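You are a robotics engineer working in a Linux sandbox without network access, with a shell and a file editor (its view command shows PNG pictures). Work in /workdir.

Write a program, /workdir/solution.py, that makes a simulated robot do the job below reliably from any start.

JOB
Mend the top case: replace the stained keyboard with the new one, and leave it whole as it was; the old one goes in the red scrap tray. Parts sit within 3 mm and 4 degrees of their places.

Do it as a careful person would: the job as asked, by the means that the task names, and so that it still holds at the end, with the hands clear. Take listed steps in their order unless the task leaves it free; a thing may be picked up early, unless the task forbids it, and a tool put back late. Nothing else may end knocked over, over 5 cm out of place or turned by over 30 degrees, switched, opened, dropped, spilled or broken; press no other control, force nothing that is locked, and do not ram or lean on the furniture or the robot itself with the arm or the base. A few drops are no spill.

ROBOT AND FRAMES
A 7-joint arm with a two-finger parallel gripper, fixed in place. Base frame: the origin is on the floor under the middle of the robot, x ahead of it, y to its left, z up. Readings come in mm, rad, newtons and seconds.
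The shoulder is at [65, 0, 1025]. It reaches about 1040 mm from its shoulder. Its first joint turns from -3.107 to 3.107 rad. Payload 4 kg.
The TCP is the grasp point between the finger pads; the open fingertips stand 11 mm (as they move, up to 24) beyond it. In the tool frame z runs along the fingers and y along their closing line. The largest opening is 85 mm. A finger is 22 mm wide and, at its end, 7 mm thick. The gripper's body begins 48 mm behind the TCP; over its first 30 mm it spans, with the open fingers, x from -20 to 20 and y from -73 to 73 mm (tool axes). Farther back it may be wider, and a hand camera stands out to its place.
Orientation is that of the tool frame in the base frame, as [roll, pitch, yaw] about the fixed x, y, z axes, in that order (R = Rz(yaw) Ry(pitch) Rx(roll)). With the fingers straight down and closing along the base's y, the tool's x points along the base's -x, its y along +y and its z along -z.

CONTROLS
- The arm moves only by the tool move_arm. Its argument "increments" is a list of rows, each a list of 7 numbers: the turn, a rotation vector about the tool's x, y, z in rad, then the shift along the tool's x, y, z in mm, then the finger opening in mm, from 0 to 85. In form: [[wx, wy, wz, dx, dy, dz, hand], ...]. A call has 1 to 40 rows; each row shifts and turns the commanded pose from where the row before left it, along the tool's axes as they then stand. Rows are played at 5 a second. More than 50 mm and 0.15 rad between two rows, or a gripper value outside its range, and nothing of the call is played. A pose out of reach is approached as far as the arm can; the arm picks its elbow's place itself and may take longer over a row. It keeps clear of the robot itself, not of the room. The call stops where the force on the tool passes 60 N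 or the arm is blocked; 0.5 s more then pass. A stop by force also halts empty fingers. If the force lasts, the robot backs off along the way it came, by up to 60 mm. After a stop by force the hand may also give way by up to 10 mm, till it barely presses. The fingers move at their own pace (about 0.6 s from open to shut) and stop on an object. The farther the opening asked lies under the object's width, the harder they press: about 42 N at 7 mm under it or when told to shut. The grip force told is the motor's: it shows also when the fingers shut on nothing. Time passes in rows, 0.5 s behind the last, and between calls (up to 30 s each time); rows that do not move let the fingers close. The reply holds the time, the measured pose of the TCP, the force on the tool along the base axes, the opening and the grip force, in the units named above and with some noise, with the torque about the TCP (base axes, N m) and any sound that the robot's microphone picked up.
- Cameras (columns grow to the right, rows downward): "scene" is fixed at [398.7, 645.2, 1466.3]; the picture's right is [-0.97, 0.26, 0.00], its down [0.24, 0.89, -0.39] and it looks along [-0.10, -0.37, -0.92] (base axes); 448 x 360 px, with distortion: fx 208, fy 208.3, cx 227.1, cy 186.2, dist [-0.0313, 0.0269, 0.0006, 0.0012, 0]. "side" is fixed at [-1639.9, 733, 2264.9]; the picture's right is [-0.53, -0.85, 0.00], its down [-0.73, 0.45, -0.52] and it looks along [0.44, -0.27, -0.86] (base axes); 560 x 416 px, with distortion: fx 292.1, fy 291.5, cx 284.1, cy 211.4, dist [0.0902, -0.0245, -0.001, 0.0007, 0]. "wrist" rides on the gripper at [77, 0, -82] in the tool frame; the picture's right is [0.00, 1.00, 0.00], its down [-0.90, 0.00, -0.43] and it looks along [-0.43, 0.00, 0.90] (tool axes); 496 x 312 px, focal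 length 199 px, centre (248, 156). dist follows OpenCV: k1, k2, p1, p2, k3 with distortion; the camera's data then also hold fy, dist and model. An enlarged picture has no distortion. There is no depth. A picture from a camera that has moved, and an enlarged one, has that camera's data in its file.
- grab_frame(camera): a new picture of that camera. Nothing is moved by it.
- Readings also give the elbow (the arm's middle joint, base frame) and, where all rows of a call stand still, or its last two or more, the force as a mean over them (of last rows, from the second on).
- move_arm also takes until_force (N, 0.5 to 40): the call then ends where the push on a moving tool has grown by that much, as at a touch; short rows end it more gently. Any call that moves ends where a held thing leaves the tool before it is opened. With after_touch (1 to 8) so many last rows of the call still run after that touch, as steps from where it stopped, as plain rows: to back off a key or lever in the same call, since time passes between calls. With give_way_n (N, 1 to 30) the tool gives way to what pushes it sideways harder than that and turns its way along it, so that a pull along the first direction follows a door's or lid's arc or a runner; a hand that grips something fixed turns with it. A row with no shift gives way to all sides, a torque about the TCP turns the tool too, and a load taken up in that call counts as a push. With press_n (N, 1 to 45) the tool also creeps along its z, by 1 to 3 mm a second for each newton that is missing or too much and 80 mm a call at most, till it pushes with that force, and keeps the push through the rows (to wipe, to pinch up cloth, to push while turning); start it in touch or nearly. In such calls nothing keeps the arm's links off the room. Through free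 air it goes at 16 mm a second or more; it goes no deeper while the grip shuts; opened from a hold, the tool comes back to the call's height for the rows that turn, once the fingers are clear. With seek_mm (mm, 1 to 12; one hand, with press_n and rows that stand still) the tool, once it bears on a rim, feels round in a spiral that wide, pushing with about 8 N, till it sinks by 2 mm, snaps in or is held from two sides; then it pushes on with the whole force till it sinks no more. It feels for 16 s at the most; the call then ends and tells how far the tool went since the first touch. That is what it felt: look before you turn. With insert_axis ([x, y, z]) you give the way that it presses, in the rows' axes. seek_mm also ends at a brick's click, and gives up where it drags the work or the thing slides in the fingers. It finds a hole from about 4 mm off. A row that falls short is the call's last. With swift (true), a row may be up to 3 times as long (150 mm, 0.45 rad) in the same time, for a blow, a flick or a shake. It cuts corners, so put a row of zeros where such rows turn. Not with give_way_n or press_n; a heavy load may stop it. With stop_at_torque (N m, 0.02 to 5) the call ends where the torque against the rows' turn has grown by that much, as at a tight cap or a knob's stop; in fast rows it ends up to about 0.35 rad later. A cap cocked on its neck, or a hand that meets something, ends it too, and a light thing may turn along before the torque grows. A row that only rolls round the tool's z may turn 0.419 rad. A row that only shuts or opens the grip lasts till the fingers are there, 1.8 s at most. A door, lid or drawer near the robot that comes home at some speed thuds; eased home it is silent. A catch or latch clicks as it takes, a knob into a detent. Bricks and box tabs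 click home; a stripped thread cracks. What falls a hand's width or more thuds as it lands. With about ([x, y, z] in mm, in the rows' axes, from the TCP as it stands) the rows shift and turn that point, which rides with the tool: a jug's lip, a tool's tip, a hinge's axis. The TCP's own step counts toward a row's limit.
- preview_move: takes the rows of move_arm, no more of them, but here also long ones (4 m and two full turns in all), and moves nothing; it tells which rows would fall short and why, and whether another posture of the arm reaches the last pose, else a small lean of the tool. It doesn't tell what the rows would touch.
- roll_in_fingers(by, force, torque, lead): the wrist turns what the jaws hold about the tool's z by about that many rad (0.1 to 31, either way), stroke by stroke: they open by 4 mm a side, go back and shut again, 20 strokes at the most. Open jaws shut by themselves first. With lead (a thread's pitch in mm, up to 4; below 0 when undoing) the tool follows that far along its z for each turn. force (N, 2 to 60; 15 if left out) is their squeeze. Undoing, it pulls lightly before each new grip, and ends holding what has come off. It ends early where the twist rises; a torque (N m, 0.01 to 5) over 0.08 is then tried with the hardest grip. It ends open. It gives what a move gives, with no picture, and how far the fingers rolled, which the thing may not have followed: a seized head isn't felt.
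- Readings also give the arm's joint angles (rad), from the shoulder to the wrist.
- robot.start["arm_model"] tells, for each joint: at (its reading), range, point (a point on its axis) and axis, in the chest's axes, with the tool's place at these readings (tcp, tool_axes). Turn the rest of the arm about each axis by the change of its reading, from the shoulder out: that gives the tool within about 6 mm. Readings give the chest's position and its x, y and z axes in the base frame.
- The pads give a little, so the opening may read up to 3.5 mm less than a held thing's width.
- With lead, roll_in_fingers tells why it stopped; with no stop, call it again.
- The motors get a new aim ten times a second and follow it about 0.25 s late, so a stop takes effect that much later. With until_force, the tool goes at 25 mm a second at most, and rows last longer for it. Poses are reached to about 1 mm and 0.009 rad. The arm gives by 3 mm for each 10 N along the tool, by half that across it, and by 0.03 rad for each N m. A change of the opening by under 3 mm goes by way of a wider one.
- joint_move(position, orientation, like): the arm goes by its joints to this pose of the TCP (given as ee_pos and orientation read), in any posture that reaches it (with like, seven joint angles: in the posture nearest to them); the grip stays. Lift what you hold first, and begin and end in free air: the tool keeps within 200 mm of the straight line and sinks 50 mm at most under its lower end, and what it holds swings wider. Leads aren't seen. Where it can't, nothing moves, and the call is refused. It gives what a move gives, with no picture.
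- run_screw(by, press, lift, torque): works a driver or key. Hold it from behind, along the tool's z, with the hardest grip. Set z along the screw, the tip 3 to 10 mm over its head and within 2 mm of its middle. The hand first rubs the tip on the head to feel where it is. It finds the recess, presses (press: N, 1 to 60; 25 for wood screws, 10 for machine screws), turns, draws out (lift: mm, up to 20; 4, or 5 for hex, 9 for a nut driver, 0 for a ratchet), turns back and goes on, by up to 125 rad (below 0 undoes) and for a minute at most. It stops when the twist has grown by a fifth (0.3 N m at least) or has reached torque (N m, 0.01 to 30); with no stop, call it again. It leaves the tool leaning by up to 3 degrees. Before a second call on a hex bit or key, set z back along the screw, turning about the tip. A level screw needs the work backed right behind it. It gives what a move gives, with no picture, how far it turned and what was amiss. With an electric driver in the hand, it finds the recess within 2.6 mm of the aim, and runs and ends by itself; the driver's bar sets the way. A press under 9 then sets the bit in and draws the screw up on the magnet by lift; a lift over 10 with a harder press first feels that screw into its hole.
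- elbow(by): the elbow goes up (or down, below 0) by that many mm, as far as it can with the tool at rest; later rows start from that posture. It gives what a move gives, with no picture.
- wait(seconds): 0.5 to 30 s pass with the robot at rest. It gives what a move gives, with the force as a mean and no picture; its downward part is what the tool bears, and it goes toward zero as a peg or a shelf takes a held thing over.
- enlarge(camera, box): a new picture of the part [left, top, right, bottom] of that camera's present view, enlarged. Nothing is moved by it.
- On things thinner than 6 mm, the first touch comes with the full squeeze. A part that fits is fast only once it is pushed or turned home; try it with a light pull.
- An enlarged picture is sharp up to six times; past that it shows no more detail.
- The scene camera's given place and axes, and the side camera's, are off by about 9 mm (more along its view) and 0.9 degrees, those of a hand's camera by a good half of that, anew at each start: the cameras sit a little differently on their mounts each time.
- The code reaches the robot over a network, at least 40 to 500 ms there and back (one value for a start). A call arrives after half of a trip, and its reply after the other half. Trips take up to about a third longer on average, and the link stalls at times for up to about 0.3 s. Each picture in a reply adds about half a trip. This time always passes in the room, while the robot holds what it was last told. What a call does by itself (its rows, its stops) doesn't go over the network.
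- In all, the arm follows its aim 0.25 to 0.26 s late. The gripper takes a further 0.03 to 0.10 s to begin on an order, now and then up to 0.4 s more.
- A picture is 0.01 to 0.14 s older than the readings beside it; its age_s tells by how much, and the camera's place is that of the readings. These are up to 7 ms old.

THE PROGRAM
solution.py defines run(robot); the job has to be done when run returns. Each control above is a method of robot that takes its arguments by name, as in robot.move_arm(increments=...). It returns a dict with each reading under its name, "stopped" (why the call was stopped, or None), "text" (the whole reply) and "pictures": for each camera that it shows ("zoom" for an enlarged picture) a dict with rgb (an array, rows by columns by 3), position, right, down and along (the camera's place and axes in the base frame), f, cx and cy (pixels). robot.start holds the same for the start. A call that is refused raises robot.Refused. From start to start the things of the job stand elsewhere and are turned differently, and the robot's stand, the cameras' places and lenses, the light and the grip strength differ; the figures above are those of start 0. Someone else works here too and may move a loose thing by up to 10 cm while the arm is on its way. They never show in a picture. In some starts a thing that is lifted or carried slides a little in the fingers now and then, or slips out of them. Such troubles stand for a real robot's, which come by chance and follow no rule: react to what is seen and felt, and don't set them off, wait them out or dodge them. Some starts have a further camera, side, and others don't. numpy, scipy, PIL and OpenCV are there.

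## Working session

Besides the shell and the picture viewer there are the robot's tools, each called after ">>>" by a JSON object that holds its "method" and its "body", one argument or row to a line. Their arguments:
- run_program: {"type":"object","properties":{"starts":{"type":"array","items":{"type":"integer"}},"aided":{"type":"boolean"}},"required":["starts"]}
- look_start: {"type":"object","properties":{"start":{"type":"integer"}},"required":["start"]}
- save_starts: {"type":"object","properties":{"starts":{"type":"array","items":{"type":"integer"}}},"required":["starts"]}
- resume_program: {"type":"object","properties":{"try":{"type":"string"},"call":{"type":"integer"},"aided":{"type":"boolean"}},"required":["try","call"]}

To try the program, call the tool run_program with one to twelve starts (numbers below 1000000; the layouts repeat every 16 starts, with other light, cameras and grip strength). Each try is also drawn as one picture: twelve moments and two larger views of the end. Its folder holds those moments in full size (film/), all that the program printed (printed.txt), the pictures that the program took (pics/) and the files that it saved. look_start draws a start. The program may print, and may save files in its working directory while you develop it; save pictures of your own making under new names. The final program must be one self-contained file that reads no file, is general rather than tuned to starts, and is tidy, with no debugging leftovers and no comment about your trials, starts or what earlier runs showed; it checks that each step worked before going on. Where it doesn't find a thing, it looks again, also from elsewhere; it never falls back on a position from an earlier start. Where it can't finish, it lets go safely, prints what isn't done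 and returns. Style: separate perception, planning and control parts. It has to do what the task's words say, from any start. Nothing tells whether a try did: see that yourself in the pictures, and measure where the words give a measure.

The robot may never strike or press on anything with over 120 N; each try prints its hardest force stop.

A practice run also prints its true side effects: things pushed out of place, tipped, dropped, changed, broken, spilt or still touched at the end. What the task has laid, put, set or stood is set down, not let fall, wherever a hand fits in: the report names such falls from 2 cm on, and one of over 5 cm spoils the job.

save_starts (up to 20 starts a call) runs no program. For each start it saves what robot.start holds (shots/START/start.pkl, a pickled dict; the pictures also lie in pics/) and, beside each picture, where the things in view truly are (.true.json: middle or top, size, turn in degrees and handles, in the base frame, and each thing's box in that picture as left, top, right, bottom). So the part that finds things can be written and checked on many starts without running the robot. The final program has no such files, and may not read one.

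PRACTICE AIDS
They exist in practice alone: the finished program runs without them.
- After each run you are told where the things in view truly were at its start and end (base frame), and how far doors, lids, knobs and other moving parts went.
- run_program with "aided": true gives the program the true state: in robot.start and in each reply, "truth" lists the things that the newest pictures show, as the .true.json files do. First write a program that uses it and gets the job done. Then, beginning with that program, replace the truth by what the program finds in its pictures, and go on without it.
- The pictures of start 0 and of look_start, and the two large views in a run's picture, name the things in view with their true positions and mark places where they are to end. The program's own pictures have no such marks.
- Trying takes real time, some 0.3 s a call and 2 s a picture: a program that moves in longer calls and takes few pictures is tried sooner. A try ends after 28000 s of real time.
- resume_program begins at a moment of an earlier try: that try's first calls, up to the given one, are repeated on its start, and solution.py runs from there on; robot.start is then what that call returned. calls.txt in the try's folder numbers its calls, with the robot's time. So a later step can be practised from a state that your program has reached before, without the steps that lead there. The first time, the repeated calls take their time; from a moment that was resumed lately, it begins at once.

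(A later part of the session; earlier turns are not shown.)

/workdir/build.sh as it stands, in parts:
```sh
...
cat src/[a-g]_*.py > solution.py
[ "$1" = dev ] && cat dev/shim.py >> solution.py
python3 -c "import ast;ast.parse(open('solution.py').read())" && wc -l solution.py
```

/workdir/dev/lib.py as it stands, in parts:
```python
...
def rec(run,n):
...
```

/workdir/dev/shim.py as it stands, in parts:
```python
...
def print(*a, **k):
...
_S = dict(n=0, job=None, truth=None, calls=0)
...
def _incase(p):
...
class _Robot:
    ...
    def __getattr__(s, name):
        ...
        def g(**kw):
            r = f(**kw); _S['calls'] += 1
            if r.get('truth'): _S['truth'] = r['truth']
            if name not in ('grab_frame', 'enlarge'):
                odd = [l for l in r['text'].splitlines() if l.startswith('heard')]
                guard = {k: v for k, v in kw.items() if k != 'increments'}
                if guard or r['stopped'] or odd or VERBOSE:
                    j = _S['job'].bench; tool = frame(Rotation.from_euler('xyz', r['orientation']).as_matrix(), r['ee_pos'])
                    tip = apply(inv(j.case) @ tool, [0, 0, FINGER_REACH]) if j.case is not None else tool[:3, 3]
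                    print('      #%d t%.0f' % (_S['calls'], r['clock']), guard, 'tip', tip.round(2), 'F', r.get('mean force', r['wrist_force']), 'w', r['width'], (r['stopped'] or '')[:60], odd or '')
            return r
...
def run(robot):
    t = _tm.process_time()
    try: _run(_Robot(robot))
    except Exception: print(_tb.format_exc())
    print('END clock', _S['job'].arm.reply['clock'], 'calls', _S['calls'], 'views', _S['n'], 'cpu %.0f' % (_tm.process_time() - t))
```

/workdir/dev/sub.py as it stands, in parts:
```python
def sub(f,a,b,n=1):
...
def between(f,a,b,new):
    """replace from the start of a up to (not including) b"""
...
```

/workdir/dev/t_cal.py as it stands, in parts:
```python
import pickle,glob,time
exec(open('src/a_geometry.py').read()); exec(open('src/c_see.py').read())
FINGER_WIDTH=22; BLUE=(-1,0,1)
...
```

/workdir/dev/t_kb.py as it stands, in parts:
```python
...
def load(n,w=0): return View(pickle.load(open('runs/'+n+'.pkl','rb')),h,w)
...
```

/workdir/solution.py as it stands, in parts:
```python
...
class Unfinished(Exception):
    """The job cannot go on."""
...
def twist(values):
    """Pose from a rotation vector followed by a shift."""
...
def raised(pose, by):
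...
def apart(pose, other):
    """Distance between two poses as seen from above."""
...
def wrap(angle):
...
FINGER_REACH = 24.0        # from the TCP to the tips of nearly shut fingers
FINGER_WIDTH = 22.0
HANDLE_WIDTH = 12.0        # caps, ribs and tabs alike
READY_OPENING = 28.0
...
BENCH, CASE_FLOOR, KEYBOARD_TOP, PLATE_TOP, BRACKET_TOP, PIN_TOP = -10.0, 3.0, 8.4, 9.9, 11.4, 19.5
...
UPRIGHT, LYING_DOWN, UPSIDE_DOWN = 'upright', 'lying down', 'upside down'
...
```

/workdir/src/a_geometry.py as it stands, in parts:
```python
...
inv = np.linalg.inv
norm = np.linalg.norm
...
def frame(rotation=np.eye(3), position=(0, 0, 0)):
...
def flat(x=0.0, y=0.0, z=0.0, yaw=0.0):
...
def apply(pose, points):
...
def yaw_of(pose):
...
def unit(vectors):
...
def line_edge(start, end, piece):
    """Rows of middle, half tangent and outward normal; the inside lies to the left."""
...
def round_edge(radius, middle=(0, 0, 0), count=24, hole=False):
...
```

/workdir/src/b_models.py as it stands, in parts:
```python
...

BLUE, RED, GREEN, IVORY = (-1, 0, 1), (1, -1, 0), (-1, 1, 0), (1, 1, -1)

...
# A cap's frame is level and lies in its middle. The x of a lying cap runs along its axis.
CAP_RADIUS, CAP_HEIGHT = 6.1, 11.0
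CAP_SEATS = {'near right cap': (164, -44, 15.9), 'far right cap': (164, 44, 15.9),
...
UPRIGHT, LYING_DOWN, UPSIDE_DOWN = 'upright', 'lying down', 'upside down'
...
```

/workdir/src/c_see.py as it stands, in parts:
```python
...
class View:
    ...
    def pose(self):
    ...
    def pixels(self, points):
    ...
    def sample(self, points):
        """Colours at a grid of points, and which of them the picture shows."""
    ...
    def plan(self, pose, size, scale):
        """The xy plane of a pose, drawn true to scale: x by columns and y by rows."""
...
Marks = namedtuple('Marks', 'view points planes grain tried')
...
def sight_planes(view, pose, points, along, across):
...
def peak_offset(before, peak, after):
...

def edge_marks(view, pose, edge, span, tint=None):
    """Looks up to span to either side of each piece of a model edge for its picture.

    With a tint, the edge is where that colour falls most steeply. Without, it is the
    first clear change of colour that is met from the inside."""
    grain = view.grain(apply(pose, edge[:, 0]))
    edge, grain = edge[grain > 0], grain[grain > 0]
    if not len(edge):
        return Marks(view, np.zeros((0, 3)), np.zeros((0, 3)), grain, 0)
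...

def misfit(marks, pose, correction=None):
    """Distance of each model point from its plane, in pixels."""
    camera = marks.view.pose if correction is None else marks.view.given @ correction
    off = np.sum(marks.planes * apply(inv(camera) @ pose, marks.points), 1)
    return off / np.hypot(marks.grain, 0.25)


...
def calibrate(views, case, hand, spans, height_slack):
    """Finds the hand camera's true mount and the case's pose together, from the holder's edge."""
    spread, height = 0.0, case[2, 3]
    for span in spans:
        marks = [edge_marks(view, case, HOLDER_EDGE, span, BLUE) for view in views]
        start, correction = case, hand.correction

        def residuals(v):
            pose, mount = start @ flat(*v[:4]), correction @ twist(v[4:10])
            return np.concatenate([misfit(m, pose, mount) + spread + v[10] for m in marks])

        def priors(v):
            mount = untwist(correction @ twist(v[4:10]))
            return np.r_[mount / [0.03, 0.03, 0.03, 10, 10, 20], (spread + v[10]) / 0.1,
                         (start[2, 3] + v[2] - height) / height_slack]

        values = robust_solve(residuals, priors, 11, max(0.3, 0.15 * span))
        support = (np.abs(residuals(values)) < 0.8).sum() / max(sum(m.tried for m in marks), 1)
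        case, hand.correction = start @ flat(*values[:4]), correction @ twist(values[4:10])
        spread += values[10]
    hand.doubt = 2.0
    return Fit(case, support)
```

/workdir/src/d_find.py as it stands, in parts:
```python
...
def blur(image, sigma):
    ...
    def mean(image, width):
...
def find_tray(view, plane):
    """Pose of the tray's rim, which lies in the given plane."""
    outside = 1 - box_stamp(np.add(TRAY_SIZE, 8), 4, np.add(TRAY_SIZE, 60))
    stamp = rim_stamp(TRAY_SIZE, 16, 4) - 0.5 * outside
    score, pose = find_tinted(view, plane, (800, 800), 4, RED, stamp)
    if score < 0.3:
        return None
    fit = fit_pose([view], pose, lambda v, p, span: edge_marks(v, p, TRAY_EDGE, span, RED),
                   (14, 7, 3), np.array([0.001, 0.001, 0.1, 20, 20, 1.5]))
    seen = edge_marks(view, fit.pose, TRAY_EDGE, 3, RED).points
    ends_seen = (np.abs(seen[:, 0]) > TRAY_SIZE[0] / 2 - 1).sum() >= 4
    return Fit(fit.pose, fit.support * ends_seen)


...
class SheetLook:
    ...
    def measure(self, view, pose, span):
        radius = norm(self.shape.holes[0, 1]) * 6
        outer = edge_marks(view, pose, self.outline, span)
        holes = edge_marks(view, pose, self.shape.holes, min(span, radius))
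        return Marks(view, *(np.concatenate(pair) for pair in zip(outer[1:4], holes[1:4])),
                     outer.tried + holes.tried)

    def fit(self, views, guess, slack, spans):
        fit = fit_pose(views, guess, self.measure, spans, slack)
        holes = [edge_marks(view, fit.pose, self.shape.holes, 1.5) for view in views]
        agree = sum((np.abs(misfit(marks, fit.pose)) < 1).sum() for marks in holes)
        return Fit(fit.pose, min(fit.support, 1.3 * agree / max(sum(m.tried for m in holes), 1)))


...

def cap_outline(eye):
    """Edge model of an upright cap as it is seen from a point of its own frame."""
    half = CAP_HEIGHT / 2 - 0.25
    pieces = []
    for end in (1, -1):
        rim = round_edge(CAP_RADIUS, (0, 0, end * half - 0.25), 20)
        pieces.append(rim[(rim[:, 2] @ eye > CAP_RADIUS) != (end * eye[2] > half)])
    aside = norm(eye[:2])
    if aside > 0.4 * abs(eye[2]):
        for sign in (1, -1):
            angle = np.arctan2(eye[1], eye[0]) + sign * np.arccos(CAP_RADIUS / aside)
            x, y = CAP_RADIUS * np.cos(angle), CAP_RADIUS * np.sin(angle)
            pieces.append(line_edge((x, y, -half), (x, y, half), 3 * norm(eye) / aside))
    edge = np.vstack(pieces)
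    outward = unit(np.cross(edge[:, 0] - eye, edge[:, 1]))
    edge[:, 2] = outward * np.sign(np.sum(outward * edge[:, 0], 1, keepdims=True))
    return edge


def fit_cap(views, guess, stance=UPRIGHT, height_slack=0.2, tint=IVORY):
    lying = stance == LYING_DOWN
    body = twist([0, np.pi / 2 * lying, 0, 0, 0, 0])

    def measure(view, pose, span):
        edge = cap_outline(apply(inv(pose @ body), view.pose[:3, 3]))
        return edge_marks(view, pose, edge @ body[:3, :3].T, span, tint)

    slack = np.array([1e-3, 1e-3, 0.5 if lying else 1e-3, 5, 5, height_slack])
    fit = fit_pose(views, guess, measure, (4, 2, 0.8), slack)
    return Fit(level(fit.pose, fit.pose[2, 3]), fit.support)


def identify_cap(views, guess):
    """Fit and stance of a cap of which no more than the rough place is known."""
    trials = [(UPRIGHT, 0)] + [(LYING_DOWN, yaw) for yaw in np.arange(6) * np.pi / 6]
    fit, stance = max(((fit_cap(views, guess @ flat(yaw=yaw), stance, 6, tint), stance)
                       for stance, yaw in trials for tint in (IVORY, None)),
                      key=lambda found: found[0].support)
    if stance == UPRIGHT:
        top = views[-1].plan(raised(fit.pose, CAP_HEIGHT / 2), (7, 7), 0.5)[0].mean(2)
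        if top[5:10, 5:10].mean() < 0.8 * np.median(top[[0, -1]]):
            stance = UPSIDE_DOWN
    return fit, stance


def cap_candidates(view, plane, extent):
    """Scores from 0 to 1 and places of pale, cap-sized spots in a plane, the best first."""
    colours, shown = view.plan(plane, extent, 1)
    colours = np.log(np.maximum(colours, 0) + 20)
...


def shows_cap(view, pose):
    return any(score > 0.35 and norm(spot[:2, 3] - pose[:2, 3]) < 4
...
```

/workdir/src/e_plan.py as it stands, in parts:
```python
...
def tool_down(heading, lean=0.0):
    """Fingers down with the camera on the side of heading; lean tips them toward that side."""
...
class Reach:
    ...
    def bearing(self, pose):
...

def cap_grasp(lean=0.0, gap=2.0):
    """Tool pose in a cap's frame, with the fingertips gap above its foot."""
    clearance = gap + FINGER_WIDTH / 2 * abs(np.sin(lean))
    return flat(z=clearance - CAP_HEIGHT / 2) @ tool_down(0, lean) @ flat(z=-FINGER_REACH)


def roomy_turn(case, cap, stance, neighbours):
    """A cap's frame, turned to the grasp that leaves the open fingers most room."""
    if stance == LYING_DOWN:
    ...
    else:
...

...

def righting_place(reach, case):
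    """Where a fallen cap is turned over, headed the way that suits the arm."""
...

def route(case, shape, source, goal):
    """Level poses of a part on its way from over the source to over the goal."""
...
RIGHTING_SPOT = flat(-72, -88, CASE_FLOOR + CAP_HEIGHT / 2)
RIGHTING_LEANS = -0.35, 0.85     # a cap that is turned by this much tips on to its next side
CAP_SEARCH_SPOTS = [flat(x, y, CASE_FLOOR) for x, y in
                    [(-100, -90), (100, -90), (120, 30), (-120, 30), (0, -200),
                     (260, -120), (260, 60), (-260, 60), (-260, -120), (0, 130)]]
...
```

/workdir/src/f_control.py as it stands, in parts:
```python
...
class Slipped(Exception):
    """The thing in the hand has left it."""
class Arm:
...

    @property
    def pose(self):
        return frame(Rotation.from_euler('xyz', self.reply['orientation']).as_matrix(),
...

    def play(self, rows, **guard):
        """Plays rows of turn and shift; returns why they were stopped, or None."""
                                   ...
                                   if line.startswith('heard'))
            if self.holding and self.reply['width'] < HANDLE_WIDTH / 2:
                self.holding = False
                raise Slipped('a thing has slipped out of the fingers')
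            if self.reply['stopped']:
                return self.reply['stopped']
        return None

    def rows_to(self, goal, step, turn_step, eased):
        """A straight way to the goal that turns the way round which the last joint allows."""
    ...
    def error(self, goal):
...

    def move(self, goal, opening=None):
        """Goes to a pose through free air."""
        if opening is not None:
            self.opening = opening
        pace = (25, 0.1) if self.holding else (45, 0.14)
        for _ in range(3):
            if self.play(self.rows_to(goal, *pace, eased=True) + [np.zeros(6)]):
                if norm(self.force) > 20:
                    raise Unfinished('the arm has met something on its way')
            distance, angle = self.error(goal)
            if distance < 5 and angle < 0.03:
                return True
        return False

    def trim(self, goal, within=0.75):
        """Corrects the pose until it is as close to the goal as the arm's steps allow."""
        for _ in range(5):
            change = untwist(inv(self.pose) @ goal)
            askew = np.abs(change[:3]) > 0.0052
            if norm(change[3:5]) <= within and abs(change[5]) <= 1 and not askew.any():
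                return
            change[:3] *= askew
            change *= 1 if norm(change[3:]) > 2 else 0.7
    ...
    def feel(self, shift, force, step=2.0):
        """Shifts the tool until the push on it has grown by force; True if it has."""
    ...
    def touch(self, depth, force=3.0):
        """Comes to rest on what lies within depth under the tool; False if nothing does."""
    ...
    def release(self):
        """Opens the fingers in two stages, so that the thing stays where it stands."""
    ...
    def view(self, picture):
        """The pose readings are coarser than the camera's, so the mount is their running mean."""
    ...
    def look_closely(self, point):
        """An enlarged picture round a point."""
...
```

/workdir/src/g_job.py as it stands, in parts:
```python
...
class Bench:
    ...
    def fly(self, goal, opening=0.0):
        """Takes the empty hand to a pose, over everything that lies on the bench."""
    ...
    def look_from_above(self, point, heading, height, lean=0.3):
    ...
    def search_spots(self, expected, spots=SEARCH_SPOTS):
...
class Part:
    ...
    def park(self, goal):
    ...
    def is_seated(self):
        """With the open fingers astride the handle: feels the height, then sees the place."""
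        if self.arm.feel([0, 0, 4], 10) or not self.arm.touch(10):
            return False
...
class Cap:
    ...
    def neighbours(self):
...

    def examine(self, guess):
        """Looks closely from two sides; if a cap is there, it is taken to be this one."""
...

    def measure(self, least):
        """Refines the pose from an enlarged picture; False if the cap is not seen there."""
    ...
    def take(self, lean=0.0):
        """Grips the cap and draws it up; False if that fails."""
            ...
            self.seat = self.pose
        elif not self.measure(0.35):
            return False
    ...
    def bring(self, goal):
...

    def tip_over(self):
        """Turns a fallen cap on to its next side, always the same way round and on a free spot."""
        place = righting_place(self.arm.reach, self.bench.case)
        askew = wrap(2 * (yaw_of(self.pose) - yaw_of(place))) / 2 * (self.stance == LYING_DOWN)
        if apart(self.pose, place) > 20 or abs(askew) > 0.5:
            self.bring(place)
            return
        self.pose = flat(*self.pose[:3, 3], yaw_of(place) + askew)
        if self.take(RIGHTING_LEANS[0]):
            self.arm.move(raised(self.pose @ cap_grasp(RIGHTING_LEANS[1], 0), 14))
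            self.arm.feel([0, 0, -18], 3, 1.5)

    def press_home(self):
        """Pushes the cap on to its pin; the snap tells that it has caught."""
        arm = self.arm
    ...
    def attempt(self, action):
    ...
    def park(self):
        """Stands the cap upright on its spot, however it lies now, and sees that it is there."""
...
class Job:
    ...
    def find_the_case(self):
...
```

```bash
cd /workdir && cat dev/sub.py && python3 - <<'E'
import sys; sys.path.insert(0,'dev')
from sub import *
f='src/c_see.py'
between(f,'def edge_marks(','def misfit(','''def rate_of_change(profiles):
    return 3 * ndimage.gaussian_filter1d(profiles, 1.5, axis=1, order=1, mode='nearest')


def change_of_hue(profiles):
    """Counts a change of hue for more than one of brightness, which a shadow also makes."""
    slope = rate_of_change(150 * np.log(np.maximum(profiles, 0) + 20))
    grey = slope.mean(2)
    return np.hypot(grey, 4 * norm(slope - grey[..., None], axis=2))


def fading(tint):
    return lambda profiles: -rate_of_change(profiles) @ unit(np.array(tint, float))


# Going outward, an edge is the first peak of contrast that has this share of the highest one.
EdgeKind = namedtuple('EdgeKind', 'contrast share')
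END_OF_BLUE, END_OF_RED = EdgeKind(fading(BLUE), 1), EdgeKind(fading(RED), 1)
END_OF_HUE = EdgeKind(change_of_hue, 1)
END_OF_FACE = EdgeKind(lambda profiles: norm(rate_of_change(profiles), axis=2), 0.3)


def edge_marks(view, pose, edge, span, kind):
    """Looks up to span to either side of each piece of a model edge for its picture."""
    grain = view.grain(apply(pose, edge[:, 0]))
    edge, grain = edge[grain > 0], grain[grain > 0]
    if not len(edge):
        return Marks(view, np.zeros((0, 3)), np.zeros((0, 3)), grain, 0)
    middle, half, outward = edge[:, 0], edge[:, 1], edge[:, 2]
    pixel = np.median(grain)
    step = max(pixel / 3, span / 60)
    across = np.arange(-np.ceil(span / step) - 5, np.ceil(span / step) + 6) * step
    along = np.linspace(-0.9, 0.9, 9)
    grid = (middle[:, None, None] + along[:, None, None] * half[:, None, None]
            + across[:, None] * outward[:, None, None])
    colours, shown = view.sample(apply(pose, grid))
    shown = shown.all(1)
    slope = kind.contrast(np.median(colours, 1))
    inner = slope[:, 1:-1]
    peaks = (inner >= slope[:, :-2]) & (inner > slope[:, 2:]) & (np.abs(across[1:-1]) <= span)
    strength = np.where(peaks & shown[:, :-2] & shown[:, 2:], inner, 0)
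    clear = strength >= np.maximum(kind.share * strength.max(1, keepdims=True), 3.0)
    in_view = shown[:, np.abs(across) <= min(span, 3 * pixel)].all(1)
    rows = np.flatnonzero(clear.any(1) & in_view)
    at = clear[rows].argmax(1) + 1
    shift = across[at] + step * peak_offset(*(slope[rows, at + i] for i in (-1, 0, 1)))
    seen = middle[rows] + shift[:, None] * outward[rows]
    return Marks(view, middle[rows], sight_planes(view, pose, seen, half[rows], outward[rows]),
                 grain[rows], in_view.sum())


''')
sub(f,'HOLDER_EDGE, span, BLUE)','HOLDER_EDGE, span, END_OF_BLUE)')
f='src/d_find.py'
sub(f,'TRAY_EDGE, span, RED)','TRAY_EDGE, span, END_OF_RED)')
sub(f,'TRAY_EDGE, 3, RED)','TRAY_EDGE, 3, END_OF_RED)')
sub(f,'self.outline, span)','self.outline, span, END_OF_FACE)')
sub(f,'min(span, radius))','min(span, radius), END_OF_FACE)')
sub(f,'self.shape.holes, 1.5)','self.shape.holes, 1.5, END_OF_FACE)')
sub(f,'height_slack=0.2, tint=IVORY):','height_slack=0.2):')
sub(f,'body[:3, :3].T, span, tint)','body[:3, :3].T, span, END_OF_HUE)')
sub(f,'''    fit, stance = max(((fit_cap(views, guess @ flat(yaw=yaw), stance, 6, tint), stance)
                       for stance, yaw in trials for tint in (IVORY, None)),
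                      key=lambda found: found[0].support)''','''    fit, stance = max(((fit_cap(views, guess @ flat(yaw=yaw), stance, 6), stance)
                       for stance, yaw in trials), key=lambda found: found[0].support)''')
sub('src/b_models.py','BLUE, RED, GREEN, IVORY = (-1, 0, 1), (1, -1, 0), (-1, 1, 0), (1, 1, -1)','BLUE, RED, GREEN = (-1, 0, 1), (1, -1, 0), (-1, 1, 0)')
E
grep -n "def misfit" src/c_see.py
cat > dev/t_cap2.py <<'E'
exec(open('/workdir/dev/lib.py').read())
items=pickle.load(open('/tmp/capset.pkl','rb'))
rng=np.random.default_rng(0)
seen=0
for r,n,t in items:
    if not r.startswith('16'): continue
    if t and t['tilt']>20 and rng.random()<0.5: continue
    v=rec(r,n); 
    # guess: on the line of sight through the middle (or the cap), at the height of a cap on the floor
    if t: c=np.array(t['centre'],float); c[2]=np.mean(t['foot_top_z']); c+=np.r_[rng.uniform(-1.5,1.5,2),0]
    else: c=apply(v.pose,[(248-v.centre[0])/v.focal[0]*150,(156-v.centre[1])/v.focal[0]*150,150])
    eye=v.pose[:3,3]; z=v.case[2,3]+8.5; g=flat(*(eye+(c-eye)*(z-eye[2])/(c[2]-eye[2])))
    fit,st=identify_cap([v],g); p=inv(v.case)@fit.pose
    print(r,n,'T' if t else '-',t and t['tilt'],'%.2f'%fit.support,st,p[:3,3].round(1), (fit.pose[:3,3]-np.r_[t['centre'][:2],np.mean(t['foot_top_z'])]).round(1) if t else '')
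E
time python3 dev/t_cap2.py > /tmp/o.txt; grep " T " /tmp/o.txt | sort -k5 | head -24; echo; grep " T [89]" /tmp/o.txt | head -12;  echo; grep " - " /tmp/o.txt | sort -k5 -r | head -24
```

```text
def sub(f,a,b,n=1):
    f='/workdir/'+f; s=open(f).read(); assert a in s,(f,a); open(f,'w').write(s.replace(a,b,n))
def between(f,a,b,new):
    """replace from the start of a up to (not including) b"""
    f='/workdir/'+f; s=open(f).read(); i=s.index(a); j=s.index(b,i+len(a)) if b else len(s); open(f,'w').write(s[:i]+new+s[j:])
166:def misfit(marks, pose, correction=None):
16s2 28 T 0 0.75 upright [ 150.1 -188.7   -3.1] [0.2 0.3 1. ]
16s2 36 T 0 0.75 upright [ 150.1 -188.8   -3.2] [0.1 0.2 0.9]
16s3 117 T 87 0.77 lying down [-69.3 -72.9  16.1] [2.9 0.2 6.9]
16s3 102 T 87 0.77 lying down [-69.5 -72.8  16.4] [3.1 0.4 7.2]
16s2 39 T 0 0.79 upright [ 149.8 -188.3   -2.3] [0.3 0.8 1.8]
16s2 24 T 0 0.79 upright [ 149.8 -188.4   -3.1] [0.2 0.7 1. ]
16s2 31 T 0 0.79 upright [ 150.  -188.1   -2.2] [0.5 0.7 1.9]
16s3 132 T 87 0.81 lying down [-69.5 -72.9  16. ] [2.9 0.5 6.8]
16s3 107 T 87 0.81 lying down [-69.6 -72.9  15.9] [3.  0.5 6.7]
16s2 35 T 0 0.83 upright [ 149.7 -188.5   -3.2] [0.1 0.6 0.9]
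16s2 23 T 0 0.83 upright [ 149.8 -188.5   -3. ] [0.1 0.5 1.1]
16s2 40 T 0 0.83 upright [ 149.9 -188.8   -3.4] [-0.   0.3  0.7]
16s3 28 T 0 0.83 upright [ 150.5 -189.6   -3.4] [-0.4  0.3  0.9]
16s3 82 T 87 0.85 lying down [-69.3 -72.8  16.2] [3.  0.2 7. ]
16s3 112 T 87 0.85 lying down [-69.4 -72.8  16.7] [3.  0.3 7.5]
16s3 22 T 0 0.85 upright [ 150.4 -189.6   -3. ] [-0.4  0.4  1.3]
16s2 87 T 90 0.88 lying down [-69.3 -82.8  16.3] [0.8 2.2 6.9]
16s3 87 T 87 0.88 lying down [-69.5 -72.9  16.2] [2.9 0.5 7. ]
16s3 108 T 87 0.88 lying down [-70.  -76.1  10.6] [-0.2  0.9  1.4]
16s3 133 T 87 0.88 lying down [-70.  -76.1  10.6] [-0.2  1.   1.4]
16s3 98 T 87 0.88 lying down [-70.1 -76.4  10.7] [-0.6  1.1  1.5]
16s3 123 T 87 0.88 lying down [-70.2 -76.3  10.7] [-0.5  1.1  1.5]
16s2 48 T 0 0.88 upright [ 149.9 -188.6   -2.6] [0.1 0.4 1.5]
16s2 32 T 0 0.88 upright [ 149.9 -188.9   -3.1] [-0.1  0.3  1. ]

16s2 86 T 90 0.96 lying down [-69.3 -85.9  15.5] [-1.4  0.   6.1]
16s2 87 T 90 0.88 lying down [-69.3 -82.8  16.3] [0.8 2.2 6.9]
16s3 78 T 87 0.92 lying down [-72.4 -85.4  10.8] [-0.6  1.3  1.6]
16s3 82 T 87 0.85 lying down [-69.3 -72.8  16.2] [3.  0.2 7. ]
16s3 86 T 87 1.00 lying down [-69.4 -76.1  15.2] [-0.3  0.4  6. ]
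16s3 87 T 87 0.88 lying down [-69.5 -72.9  16.2] [2.9 0.5 7. ]
16s3 96 T 87 0.96 lying down [-69.4 -76.1  15.3] [-0.3  0.4  6.1]
16s3 98 T 87 0.88 lying down [-70.1 -76.4  10.7] [-0.6  1.1  1.5]
16s3 102 T 87 0.77 lying down [-69.5 -72.8  16.4] [3.1 0.4 7.2]
16s3 103 T 87 0.92 lying down [-70.6 -76.3  11. ] [-0.5  1.5  1.8]
16s3 106 T 87 1.00 lying down [-69.3 -76.2  15.1] [-0.3  0.2  5.9]
16s3 107 T 87 0.81 lying down [-69.6 -72.9  15.9] [3.  0.5 6.7]

16s2 70 - None 0.85 lying down [ -23.9 -101.    -6.3] 
16s2 91 - None 0.81 lying down [ 10.2 -20.9  15.3] 
16s2 98 - None 0.77 lying down [ -25.2 -100.1    3.4] 
16s3 51 - None 0.77 lying down [ -24.9 -101.5   -3.6] 
16s3 58 - None 0.77 lying down [ -24.4 -100.9   -0.8] 
16s2 80 - None 0.77 lying down [ -21.4 -102.6  -11.2] 
16s3 33 - None 0.73 lying down [-13.  -23.8  11.7] 
16s3 59 - None 0.69 lying down [-25.3 -95.2  11.3] 
16s2 105 - None 0.69 lying down [ -1.2 -31.5  13. ] 
16s2 19 - None 0.65 lying down [179.9  89.   10.8] 
16s2 53 - None 0.65 lying down [-13.4 -23.2  12.9] 
16s2 90 - None 0.65 lying down [ -25.4 -100.8    1.6] 
16s2 99 - None 0.65 lying down [  9.7 -21.6  17. ] 
16s3 130 - None 0.62 lying down [-29.  -99.5   8.6] 
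16s3 75 - None 0.62 lying down [-25.7 -90.3   7.7] 
16s2 144 - None 0.62 lying down [-173.7   97.7    3.8] 
16s2 127 - None 0.62 lying down [-169.4 -156.5   10.4] 
16s2 136 - None 0.62 lying down [ 78.9 108.1   9.1] 
16s2 85 - None 0.62 lying down [ -22.6 -102.2   -7.9] 
16s3 90 - None 0.62 lying down [ -21.  -103.8  -15.5] 
16s2 119 - None 0.62 lying down [  0.3 -11.9  10.5] 
16s3 80 - None 0.60 upright [ -29.2 -100.1   11.1] 
16s2 124 - None 0.58 upright [-135.  -156.4    8.5] 
16s2 157 - None 0.58 lying down [159.5  98.8   6.4] 
real	2m8.328s
user	2m5.885s
sys	0m1.549s
```

```bash
cd /workdir && python3 - <<'E'
import sys; sys.path.insert(0,'dev')
from sub import *
f='src/d_find.py'
between(f,'def cap_outline(','def fit_cap(','''def cap_outline(eye):
    """Edge model of an upright cap as it is seen from a point of its own frame."""
    radius, half = CAP_RADIUS - CAP_ROUNDING, CAP_HEIGHT / 2 - CAP_ROUNDING
    pieces = []
    for end in (1, -1):
        rim = round_edge(radius, (0, 0, end * half), 20)
        pieces.append(rim[(rim[:, 2] @ eye > radius) != (end * eye[2] > half)])
    aside = norm(eye[:2])
    if aside > 0.4 * abs(eye[2]):
        for sign in (1, -1):
            angle = np.arctan2(eye[1], eye[0]) + sign * np.arccos(radius / aside)
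            x, y = radius * np.cos(angle), radius * np.sin(angle)
            pieces.append(line_edge((x, y, -half), (x, y, half), 3 * norm(eye) / aside))
    edge = np.vstack(pieces)
    outward = unit(np.cross(edge[:, 0] - eye, edge[:, 1]))
    edge[:, 2] = outward * np.sign(np.sum(outward * edge[:, 0], 1, keepdims=True))
    edge[:, 0] += CAP_ROUNDING * edge[:, 2]
    return edge


''')
sub('src/b_models.py','CAP_RADIUS, CAP_HEIGHT = 6.1, 11.0','CAP_RADIUS, CAP_HEIGHT, CAP_ROUNDING = 6.1, 11.0, 0.5')
E
cat > dev/t_cap3.py <<'E'
exec(open('/workdir/dev/lib.py').read())
items=pickle.load(open('/tmp/capset.pkl','rb'))
up=[(rec(r,n),t) for r,n,t in items if t and t['tilt']<20][::5]
ly=[(rec(r,n),t) for r,n,t in items if t and t['tilt']>20][::3]
for CAP_RADIUS,CAP_HEIGHT,CAP_ROUNDING in [(6.1,11,.5),(6.2,11,.5),(6.3,11,.5),(6.2,11,.8),(6.3,11,.8),(6.2,11.2,.8),(6.2,11,.3)]:
    out=[]
    for s,st in ((up,UPRIGHT),(ly,LYING_DOWN)):
        S=[];Z=[]
        for v,t in s:
            c=np.array(t['centre'],float); c[2]=np.mean(t['foot_top_z'])
            g=flat(*c,yaw_of(v.case)+0.05)
            S.append(fit_cap([v],g,st).support); Z.append(fit_cap([v],g,st,20).pose[2,3]-c[2])
        out+=[np.percentile(S,[0,20,50]).round(2),np.percentile(Z,[10,50,90]).round(1)]
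    print(CAP_RADIUS,CAP_HEIGHT,CAP_ROUNDING,*out)
E
time python3 dev/t_cap3.py
```

```text
6.1 11 0.5 [0.79 0.92 0.96] [0.5 1.1 2.6] [0.96 0.98 1.  ] [2.  2.5 2.8]
6.2 11 0.5 [0.79 0.88 0.92] [-1.4 -0.6  0.9] [0.96 0.98 1.  ] [0.9 1.6 1.8]
6.3 11 0.5 [0.58 0.83 0.88] [-3.3 -2.3 -0.9] [0.96 1.   1.  ] [-0.   0.7  1.1]
6.2 11 0.8 [0.83 0.91 0.96] [0.  0.6 2.1] [0.92 0.96 1.  ] [1.4 2.  2.2]
6.3 11 0.8 [0.79 0.88 0.95] [-2.  -1.2  0.5] [0.92 1.   1.  ] [0.7 1.2 1.7]
6.2 11.2 0.8 [0.83 0.92 0.96] [-0.7  0.1  1.6] [1. 1. 1.] [-0.7 -0.   0.1]
6.2 11 0.3 [0.67 0.88 0.92] [-2.2 -1.4  0.2] [0.96 1.   1.  ] [0.6 1.2 1.5]
real	0m51.343s
user	0m50.988s
sys	0m0.440s
```

```bash
cd /workdir && python3 - <<'E'
import sys; sys.path.insert(0,'dev')
from sub import *
sub('src/b_models.py','6.1, 11.0, 0.5','6.2, 11.2, 0.8')
f='src/d_find.py'
between(f,'def cap_candidates(','def shows_cap(','''def ivory_spots(colours):
    """From 0 to 1 for each pixel, 1 mm wide: how much it is like the middle of a cap."""
    colours = np.log(np.maximum(colours, 0) + 20)
    inside, around = blur(colours, 2.0), blur(colours, 0.8)
    contrasts = np.array([inside - ndimage.shift(around, (8.5 * np.sin(a), 8.5 * np.cos(a), 0),
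                                                 order=1, mode='nearest')
                          for a in np.arange(12) * np.pi / 6])
    warmth = contrasts[..., 1] - contrasts[..., 2]
    change = np.tanh(np.hypot(contrasts.mean(3), 3 * warmth) / 0.5)
    roughness = np.sqrt(np.maximum(blur(colours ** 2, 1.5) - blur(colours, 1.5) ** 2, 0)).mean(2)
    red, green, blue = np.moveaxis(inside, 2, 0)
    ivory = (red > blue + 0.02) & (np.abs(red - green - 0.05) < 0.15) & (green > np.log(90))
    return blur(np.sort(change, 0)[:6].mean(0) * np.exp(-3 * roughness), 1) * ivory


def cap_candidates(view, plane, extent):
    """Scores and places of cap-like spots in a plane, with or without a hole; the best first."""
    colours, shown = view.plan(plane, extent, 1)
    filled = cv2.morphologyEx(colours, cv2.MORPH_CLOSE,
                              cv2.getStructuringElement(cv2.MORPH_ELLIPSE, (9, 9)))
    score = np.maximum(ivory_spots(colours), 0.8 * ivory_spots(filled))
    score *= ndimage.binary_erosion(shown, iterations=4)
    peaks = np.argwhere((score == ndimage.maximum_filter(score, 13)) & (score > 0.12))
    middle = np.array(score.shape) // 2
    found = [(score[tuple(peak)], plane @ flat(*(peak - middle)[::-1])) for peak in peaks]
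    return sorted(found, key=lambda spot: -spot[0])


''')
E
cat > dev/t_cap4.py <<'E'
exec(open('/workdir/dev/lib.py').read())
for run,ns in (('16s2',[21,25,51,57,63,69,79,84,89,96,104,116]),('16s3',range(20,80))):
  for n in ns:
    try: v=rec(run,n)
    except: continue
    if v.focal[0]>600: continue
    c=v.pose[:3,3]; plane=flat(*c[:2],v.case[2,3]+14,yaw_of(v.case))
    cand=cap_candidates(v,plane,(260,180)); out=[]
    caps=[t for t in v.truth if t['name']=='retaining cap' and 'centre' in t]
    for s,p in cand[:10]:
        px=v.pixels(p[:3,3]); d=[norm(v.pixels(np.array(t['centre'],float)+[0,0,4])-px) for t in caps]
        out.append(('%.2f'%s)+('*%d'%caps[int(np.argmin(d))]['tilt'] if d and min(d)<7 else str((inv(v.case)@p)[:2,3].round().astype(int))))
    print(run,n,len(cand),' '.join(out))
E
time python3 dev/t_cap4.py
```

```text
16s2 21 30 0.54*0 0.48[ 186 -162] 0.35[ 172 -166] 0.34[ 189 -121] 0.34[ 127 -166] 0.33[ 104 -166] 0.33[ 162 -166] 0.33[ 151 -166] 0.32[  90 -166] 0.32[  72 -166]
16s2 25 30 0.59*0 0.45[ 187 -163] 0.35[ 192 -122] 0.32[ 150 -167] 0.32[  44 -167] 0.31[ 110 -167] 0.31[ 194 -106] 0.31[  59 -167] 0.31[ 192 -150] 0.31[ 125 -167]
16s2 51 47 0.67*0 0.57[ 14 -21] 0.50[-18 -25] 0.45[184  91] 0.41[ 11 -34] 0.39[ -9 -11] 0.38[185  15] 0.37[185  48] 0.37[185 -35] 0.37[185  33]
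16s2 57 45 0.59*0 0.42[ 12 -33] 0.39[ 12 -11] 0.39[186  95] 0.38[  2 -36] 0.38[  5 -19] 0.37[189  33] 0.35[189  19] 0.34[189 -29] 0.34[189   2]
16s2 63 39 0.81*0 0.52[-19 -20] 0.48*0 0.46[ -3 -11] 0.46[ 180 -158] 0.43[ 169 -159] 0.43[ 12 -35] 0.43[ -8 -35] 0.43[  3 -19] 0.42[-10 -84]
16s2 69 34 0.78[ -27 -102] 0.66*0 0.60*0 0.50[-37 -84] 0.49[-162  -46] 0.44[  8 -36] 0.43[-19 -85] 0.42[ 16 -23] 0.41[-10 -37] 0.41[-16 -23]
16s2 79 50 0.78[ -28 -101] 0.73*0 0.70*0 0.57[ 17 -17] 0.49[-38 -84] 0.49[  2 -10] 0.46[-186 -140] 0.44[-10 -13] 0.43[-19 -84] 0.41[  5 -35]
16s2 84 51 0.78[ -27 -100] 0.74*0 0.73*90 0.58[ 18 -16] 0.48[  4 -10] 0.47[-38 -83] 0.45[-185 -139] 0.43[-13 -19] 0.40[-19 -83] 0.39[-10 -36]
16s2 89 52 0.77[ -27 -100] 0.74*0 0.61*180 0.58[ 18 -19] 0.48[  3 -10] 0.47[-38 -83] 0.46[-185 -139] 0.41[  5 -35] 0.40[-177 -158] 0.40[-17 -23]
16s2 96 54 0.81[ -30 -101] 0.73*0 0.64*180 0.59[ 19 -17] 0.46[  2 -10] 0.46[-41 -83] 0.44[-11 -13] 0.43[-188 -141] 0.42[  6 -35] 0.40[-181 -158]
16s2 104 37 0.52[  3 -33] 0.38[-12 -10] 0.38[-183   94] 0.36[-188   11] 0.35[-188   51] 0.35[-188   -9] 0.35[-188   36] 0.35[-188   80] 0.35[-188   25] 0.35[-188   64]
16s2 116 39 0.85*0 0.82*0 0.53[-20 -19] 0.50[ 180 -156] 0.46[ -3 -10] 0.43[  3 -19] 0.43[-10 -83] 0.43[ -8 -34] 0.42[ 12 -35] 0.39[ 170 -159]
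16s3 21 27 0.56*0 0.51[ 186 -160] 0.35[ 189 -122] 0.33[ 190 -132] 0.33[ 109 -164] 0.33[ 150 -164] 0.33[  88 -164] 0.33[ 126 -164] 0.32[  70 -164] 0.31[  25 -164]
16s3 25 30 0.60*0 0.44[ 185 -163] 0.40[  86 -265] 0.36[  96 -166] 0.36[ 151 -166] 0.35[ 135 -166] 0.35[ 110 -166] 0.35[ 122 -166] 0.35[  57 -166] 0.34[ 192 -124]
16s3 31 50 0.67*0 0.50[-17 -25] 0.49[182  93] 0.43[  4 -18] 0.42[ 11 -34] 0.40[ 12 -12] 0.38[ -3 -34] 0.37[186  -2] 0.36[186  22] 0.35[186 -40]
16s3 37 43 0.63*0 0.44[185  95] 0.42[ 13 -33] 0.41[ -2 -34] 0.40[ 13 -11] 0.36[189  39] 0.36[189  29] 0.35[82 98] 0.35[99 98] 0.35[54 98]
16s3 43 53 0.83*0 0.77[ -19 -101] 0.71*0 0.52[-20 -20] 0.49[ 182 -157] 0.44[ -3 -11] 0.44[-11 -84] 0.43[ 11 -36] 0.42[  2 -20] 0.41[ -9 -35]
16s3 50 46 0.77[ -28 -101] 0.68*0 0.62*0 0.49[-38 -84] 0.46[-160  -45] 0.46[ 16 -22] 0.42[  6 -37] 0.41[-20 -85] 0.41[-17 -22] 0.39[-11 -37]
16s3 57 53 0.79[ -29 -101] 0.73*0 0.60[ 20 -17] 0.52*0 0.49[  2 -10] 0.45[-40 -84] 0.41[-185 -156] 0.40[  6 -37] 0.38[-21 -84] 0.37[ -36 -159]
16s3 67 61 0.78[ -28 -100] 0.77*0 0.72*0 0.57[ 18 -17] 0.48[  4 -10] 0.47[-38 -83] 0.43[ -9 -12] 0.42[-181 -156] 0.40[-18 -83] 0.39[  5 -35]
16s3 73 60 0.77*0 0.77[ -28 -101] 0.71*87 0.58[ 17 -16] 0.47[-39 -83] 0.47[  3 -10] 0.43[-182 -156] 0.41[  5 -34] 0.40[-11 -35] 0.40[-20 -84]
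16s3 79 62 0.77*0 0.77[ -28 -100] 0.73*87 0.57[ 18 -16] 0.48[  4 -10] 0.46[-38 -82] 0.44[ -9 -12] 0.42[-182 -155] 0.40[-20 -83] 0.39[-11 -35]
real	0m7.968s
user	0m7.858s
sys	0m0.250s
```

```bash
cd /workdir && python3 - <<'E'
import sys; sys.path.insert(0,'dev')
from sub import *
f='src/e_plan.py'
between(f,'def cap_grasp(','def roomy_turn(','''def cap_grasp(lean=0.0, gap=2.0):
    """Tool pose in a cap's frame, with the fingertips gap above its foot."""
    clearance = gap + FINGER_WIDTH / 2 * abs(np.sin(lean))
    tips = flat(6 * np.sin(lean), 0, clearance - CAP_HEIGHT / 2)
    return tips @ tool_down(0, lean) @ flat(z=-FINGER_REACH)


''')
between(f,'def righting_place(','def route(','''def righting_plan(reach, case):
    """Where a fallen cap is tipped over, in the arm's own plane, and the lean to grip it with."""
    spot = case @ RIGHTING_SPOT
    place = flat(*spot[:3, 3], reach.bearing(spot))

    def strain(lean):
        return sum(reach.strain(place @ cap_grasp(lean + turn)) for turn in (0, TIPPING_TURN))

    return place, min(sorted(np.arange(-0.65, -0.2, 0.05), key=lambda lean: abs(lean + 0.5)), key=strain)


''')
sub(f,"RIGHTING_LEANS = -0.35, 0.85     # a cap that is turned by this much tips on to its next side\n","TIPPING_TURN = 1.1         # a cap that is turned by this much tips on to its next side\n")

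f='src/f_control.py'
sub(f,'''            if self.holding and self.reply['width'] < HANDLE_WIDTH / 2:
                self.holding = False
                raise Slipped('a thing has slipped out of the fingers')
            if self.reply['stopped']:
                return self.reply['stopped']
''','''            stop = self.reply['stopped'] or ''
            if self.holding and (self.reply['width'] < HANDLE_WIDTH / 2 or 'left the tool' in stop):
                self.holding = False
                raise Slipped('a thing has slipped out of the fingers')
            if stop:
                return stop
''')
between(f,'    def move(self','    def trim(','''    def move(self, goal, opening=None):
        """Goes to a pose through free air; if it meets something, it tries once more higher up."""
        if opening is not None:
            self.opening = opening
        pace = (25, 0.1) if self.holding else (45, 0.14)
        has_bumped = False
        for _ in range(3):
            if self.play(self.rows_to(goal, *pace, eased=True) + [np.zeros(6)]):
                if has_bumped:
                    raise Unfinished('the arm has met something on its way')
                self.feel([0, 0, 20], 30)
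                goal, has_bumped = raised(goal, 20), True
            distance, angle = self.error(goal)
            if distance < 5 and angle < 0.03:
                return True
            self.lift_elbow()
        return False

    def lift_elbow(self):
        self.reply = self.robot.elbow(by=300)

''')
between(f,'    @property\n    def force','    def play(','')

f='src/g_job.py'
sub(f,'not self.arm.touch(10):','not self.arm.touch(20):')
between(f,'    def examine(','    def measure(','''    def examine(self, glance, guess):
        """Looks closely from two more sides; if a cap is there, it is taken to be this one."""
        fit, _ = identify_cap([glance], guess)
        if fit.support < 0.6:
            return False
        views = []
        for turn in (-0.9, 0.9):
            heading = self.arm.reach.bearing(guess) + turn
            self.bench.fly(flat(*guess[:3, 3], heading) @ raised(cap_grasp(), 50), READY_OPENING)
            views.append(self.arm.look_closely(fit.pose[:3, 3]))
        fit, stance = identify_cap([glance, *views], fit.pose)
        if fit.support < 0.75:
            return False
        self.pose, self.stance = fit.pose, stance
        return True

    def locate(self):
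        """Looks for the cap where it was last known to be, then all over the case and round it."""
        bench = self.bench
        ruled_out = self.neighbours()
        for spot in bench.search_spots(self.pose, CAP_SEARCH_SPOTS):
            plane = flat(*spot[:2, 3], bench.case[2, 3] + CASE_FLOOR + CAP_HEIGHT, yaw_of(bench.case))
            view = bench.look_from_above(plane[:3, 3], yaw_of(self.seat), 170)
            guesses = [raised(guess, -CAP_HEIGHT / 2) for _, guess in cap_candidates(view, plane, (260, 180))
                       if all(apart(guess, other) > 9 for other in ruled_out)][:4]
            guesses.sort(key=lambda guess: apart(guess, self.pose) > 20)
            glances = [self.arm.look_closely(guess[:3, 3]) for guess in guesses]
            if any(map(self.examine, glances, guesses)):
                return
            ruled_out += guesses
        raise Unfinished(f'the {self.name} was not found')

''')
sub(f,'elif not self.measure(0.35):','elif not self.measure(0.6):')
between(f,'    def tip_over(','    def press_home(','''    def tip_over(self):
        """Turns a fallen cap on to its next side, always the same way round and on a free spot."""
        place, lean = righting_plan(self.arm.reach, self.bench.case)
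        askew = wrap(2 * (yaw_of(self.pose) - yaw_of(place))) / 2 * (self.stance == LYING_DOWN)
        if apart(self.pose, place) > 20 or abs(askew) > 0.25:
            self.bring(place)
            return
        self.pose = flat(*self.pose[:3, 3], yaw_of(place) + askew)
        if self.take(lean):
            lifted = raised(self.pose, 14)
            self.arm.move(lifted @ twist([0, -TIPPING_TURN, 0, 0, 0, 0]) @ inv(self.in_tool))
            self.arm.feel([0, 0, -18], 3, 1.5)

''')
f='dev/shim.py'
sub(f,"            if name not in ('grab_frame', 'enlarge'):\n","""            if r.get('elbow') and r.get('joint angles'):
                q = np.abs(r['joint angles']); m = _S.setdefault('q', np.zeros(7)); _S['q'] = np.maximum(m, q); _S['elbow'] = min(_S.get('elbow', 9999), r['elbow'][2])
            if name == 'elbow': print('  ELBOW', r['elbow'], r['joint angles'])
            if name not in ('grab_frame', 'enlarge'):
""")
sub(f,"'cpu %.0f' % (_tm.process_time() - t))","'cpu %.0f' % (_tm.process_time() - t), 'max q', _S.get('q'), 'min elbow', _S.get('elbow'))")
sub(f,"r.get('mean force', r['wrist_force']), 'w', r['width'],","r.get('mean force', r['wrist_force']), 'w', r['width'], 'q', np.round(r['joint angles'], 1),")
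E
python3 - <<'E'
exec(open('/workdir/dev/lib.py').read())
print(np.round(twist([0,-1.1,0,0,0,0])@tool_down(0,-0.5),2)); print(np.round(tool_down(0,0.6),2))
E
grep -n "\.force" src/*.py
cat > dev/x6.py <<'E'

def _run(robot):
    job = Job(robot); job.find_the_case(); arm, b = job.arm, job.bench
    def guarded(f):
        try: f()
        except Unfinished as e: print('UNFINISHED', e)
    cap = job.caps[3]; cap.park()
    place, lean = righting_plan(arm.reach, b.case); print('PLAN', _incase(place), lean)
    cap.attempt(lambda: cap.bring(place)); cap.locate()
    print('TIP'); cap.stance = UPSIDE_DOWN; cap.attempt(cap.tip_over)
    guarded(cap.locate); guarded(cap.park)
    # a cap let fall on its way
    for cap, where in zip(job.caps[:3], [flat(150,-60,32,np.pi/2), flat(160,-5,32,np.pi/2), flat(-168,-72,32,np.pi/2)]):
        cap.take(); arm.move(b.case @ where @ twist([0,0.5,0,0,0,0]) @ inv(cap.in_tool)); cap.pose = arm.pose @ cap.in_tool; arm.release()
        print('DROPPED', cap.name)
        guarded(cap.locate); guarded(cap.park)
    guarded(job.refit_the_caps)
E
./build.sh dev && cat dev/x6.py >> solution.py
```

```text
[[ 0.83 -0.    0.56  0.  ]
 [-0.   -1.   -0.    0.  ]
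 [ 0.56  0.   -0.83  0.  ]
 [ 0.    0.    0.    1.  ]]
[[ 0.83  0.    0.56  0.  ]
 [ 0.   -1.   -0.    0.  ]
 [ 0.56  0.   -0.83  0.  ]
 [ 0.    0.    0.    1.  ]]
1600 solution.py
```

>>> {"method": "run_program", "body": {
  "starts": [3,15],
  "aided": true
}}

```text
start 3: the program ran to its end; ended at 1526 s after 782 calls; force stops 0; side effects: none; picture: runs/018_start3/film.png
truly, at the start (base frame, mm): new keyboard middle [581.0, 305.0, 751.0], turned -9.0 degrees; backing plate middle [525.0, -10.0, 764.0], turned -90.0 degrees; steel bracket middle [525.0, 143.0, 765.0], turned -90.0 degrees; retaining cap middle [481.0, 154.0, 767.0], turned -90.0 degrees; retaining cap middle [569.0, 154.0, 767.0], turned -90.0 degrees; retaining cap middle [481.0, -174.0, 766.0], turned -90.0 degrees; retaining cap middle [569.0, -174.0, 766.0], turned -90.0 degrees; stained keyboard middle [525.0, -10.0, 764.0], turned -90.0 degrees; red scrap tray top [457.0, -316.0, 744.0], turned -94.0 degrees; red scrap tray middle [457.0, -316.0, 752.0], turned -94.0 degrees
truly, at the end (base frame, mm): new keyboard middle [581.0, 305.0, 751.0], turned -9.0 degrees; backing plate middle [525.0, -10.0, 764.0], turned -90.0 degrees; steel bracket middle [525.0, 143.0, 765.0], turned -90.0 degrees; retaining cap middle [442.0, -118.0, 758.0], turned -98.0 degrees; retaining cap middle [443.0, -156.0, 758.0], turned 0.0 degrees; stained keyboard middle [525.0, -10.0, 764.0], turned -90.0 degrees; red scrap tray top [457.0, -316.0, 744.0], turned -94.0 degrees; red scrap tray middle [457.0, -316.0, 752.0], turned -94.0 degrees; leaflet middle [793.0, -56.0, 873.0], turned -101.0 degrees
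truly, parts that move: brown mailer right inner wall turns from 90 (shut) to 0 (open) degrees: 0 at the start, 0 to 0 on the way, 0 at the end
PLAN [-72.  -88.    8.6] y99.87 rp[0. 0.] -0.65
TIP
DROPPED near right cap
DROPPED far right cap
DROPPED far left cap
UNFINISHED the far left cap was not found
UNFINISHED the far left cap was not found
UNFINISHED the far left cap was not found
END clock 1522.2 calls 782 views 372 cpu 167 max q [1.68 1.67 2.05 2.53 2.4  2.05 3.06] min elbow 988.0

start 15: the program ran to its end; ended at 225 s after 163 calls; force stops 0; side effects: none; picture: runs/018_start15/film.png
truly, at the start (base frame, mm): new keyboard middle [205.0, 802.0, 751.0], turned -135.0 degrees; backing plate middle [378.0, 506.0, 764.0], turned -45.0 degrees; steel bracket middle [270.0, 614.0, 765.0], turned -45.0 degrees; retaining cap middle [293.0, 653.0, 767.0], turned -45.0 degrees; retaining cap middle [463.0, 359.0, 766.0], turned -45.0 degrees; retaining cap middle [525.0, 421.0, 766.0], turned -45.0 degrees; stained keyboard middle [378.0, 506.0, 764.0], turned -45.0 degrees; red scrap tray top [580.0, 216.0, 744.0], turned -65.0 degrees; red scrap tray middle [580.0, 216.0, 752.0], turned -65.0 degrees
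truly, at the end (base frame, mm): new keyboard middle [205.0, 802.0, 751.0], turned -135.0 degrees; backing plate middle [378.0, 506.0, 764.0], turned -45.0 degrees; steel bracket middle [270.0, 614.0, 765.0], turned -45.0 degrees; retaining cap middle [463.0, 359.0, 766.0], turned -45.0 degrees; retaining cap middle [525.0, 421.0, 766.0], turned -45.0 degrees; stained keyboard middle [378.0, 506.0, 764.0], turned -45.0 degrees; red scrap tray top [580.0, 216.0, 744.0], turned -65.0 degrees; red scrap tray middle [580.0, 216.0, 752.0], turned -65.0 degrees; leaflet middle [554.0, 713.0, 873.0], turned -48.0 degrees
truly, parts that move: brown mailer right inner wall turns from 90 (shut) to 0 (open) degrees: 0 at the start, 0 to 0 on the way, 0 at the end
PLAN [-72.  -88.    8.6] y112.83 rp[0. 0.] -0.4999999999999999
Traceback (most recent call last):
  File "solution.py", line 1598, in run
    try: _run(_Robot(robot))
         ~~~~^^^^^^^^^^^^^^^
  File "solution.py", line 1609, in _run
    cap.attempt(lambda: cap.bring(place)); cap.locate()
                                           ~~~~~~~~~~^^
  File "solution.py", line 1567, in g
    r = f(*a, **k); after(r, *a); return r
  File "solution.py", line 1280, in locate
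    raise Unfinished(f'the {self.name} was not found')
<run_path>.Unfinished: the near left cap was not found

END clock 224.5 calls 163 views 91 cpu 37 max q [2.   1.12 0.96 2.39 0.59 1.37 1.58] min elbow 1201.5
```

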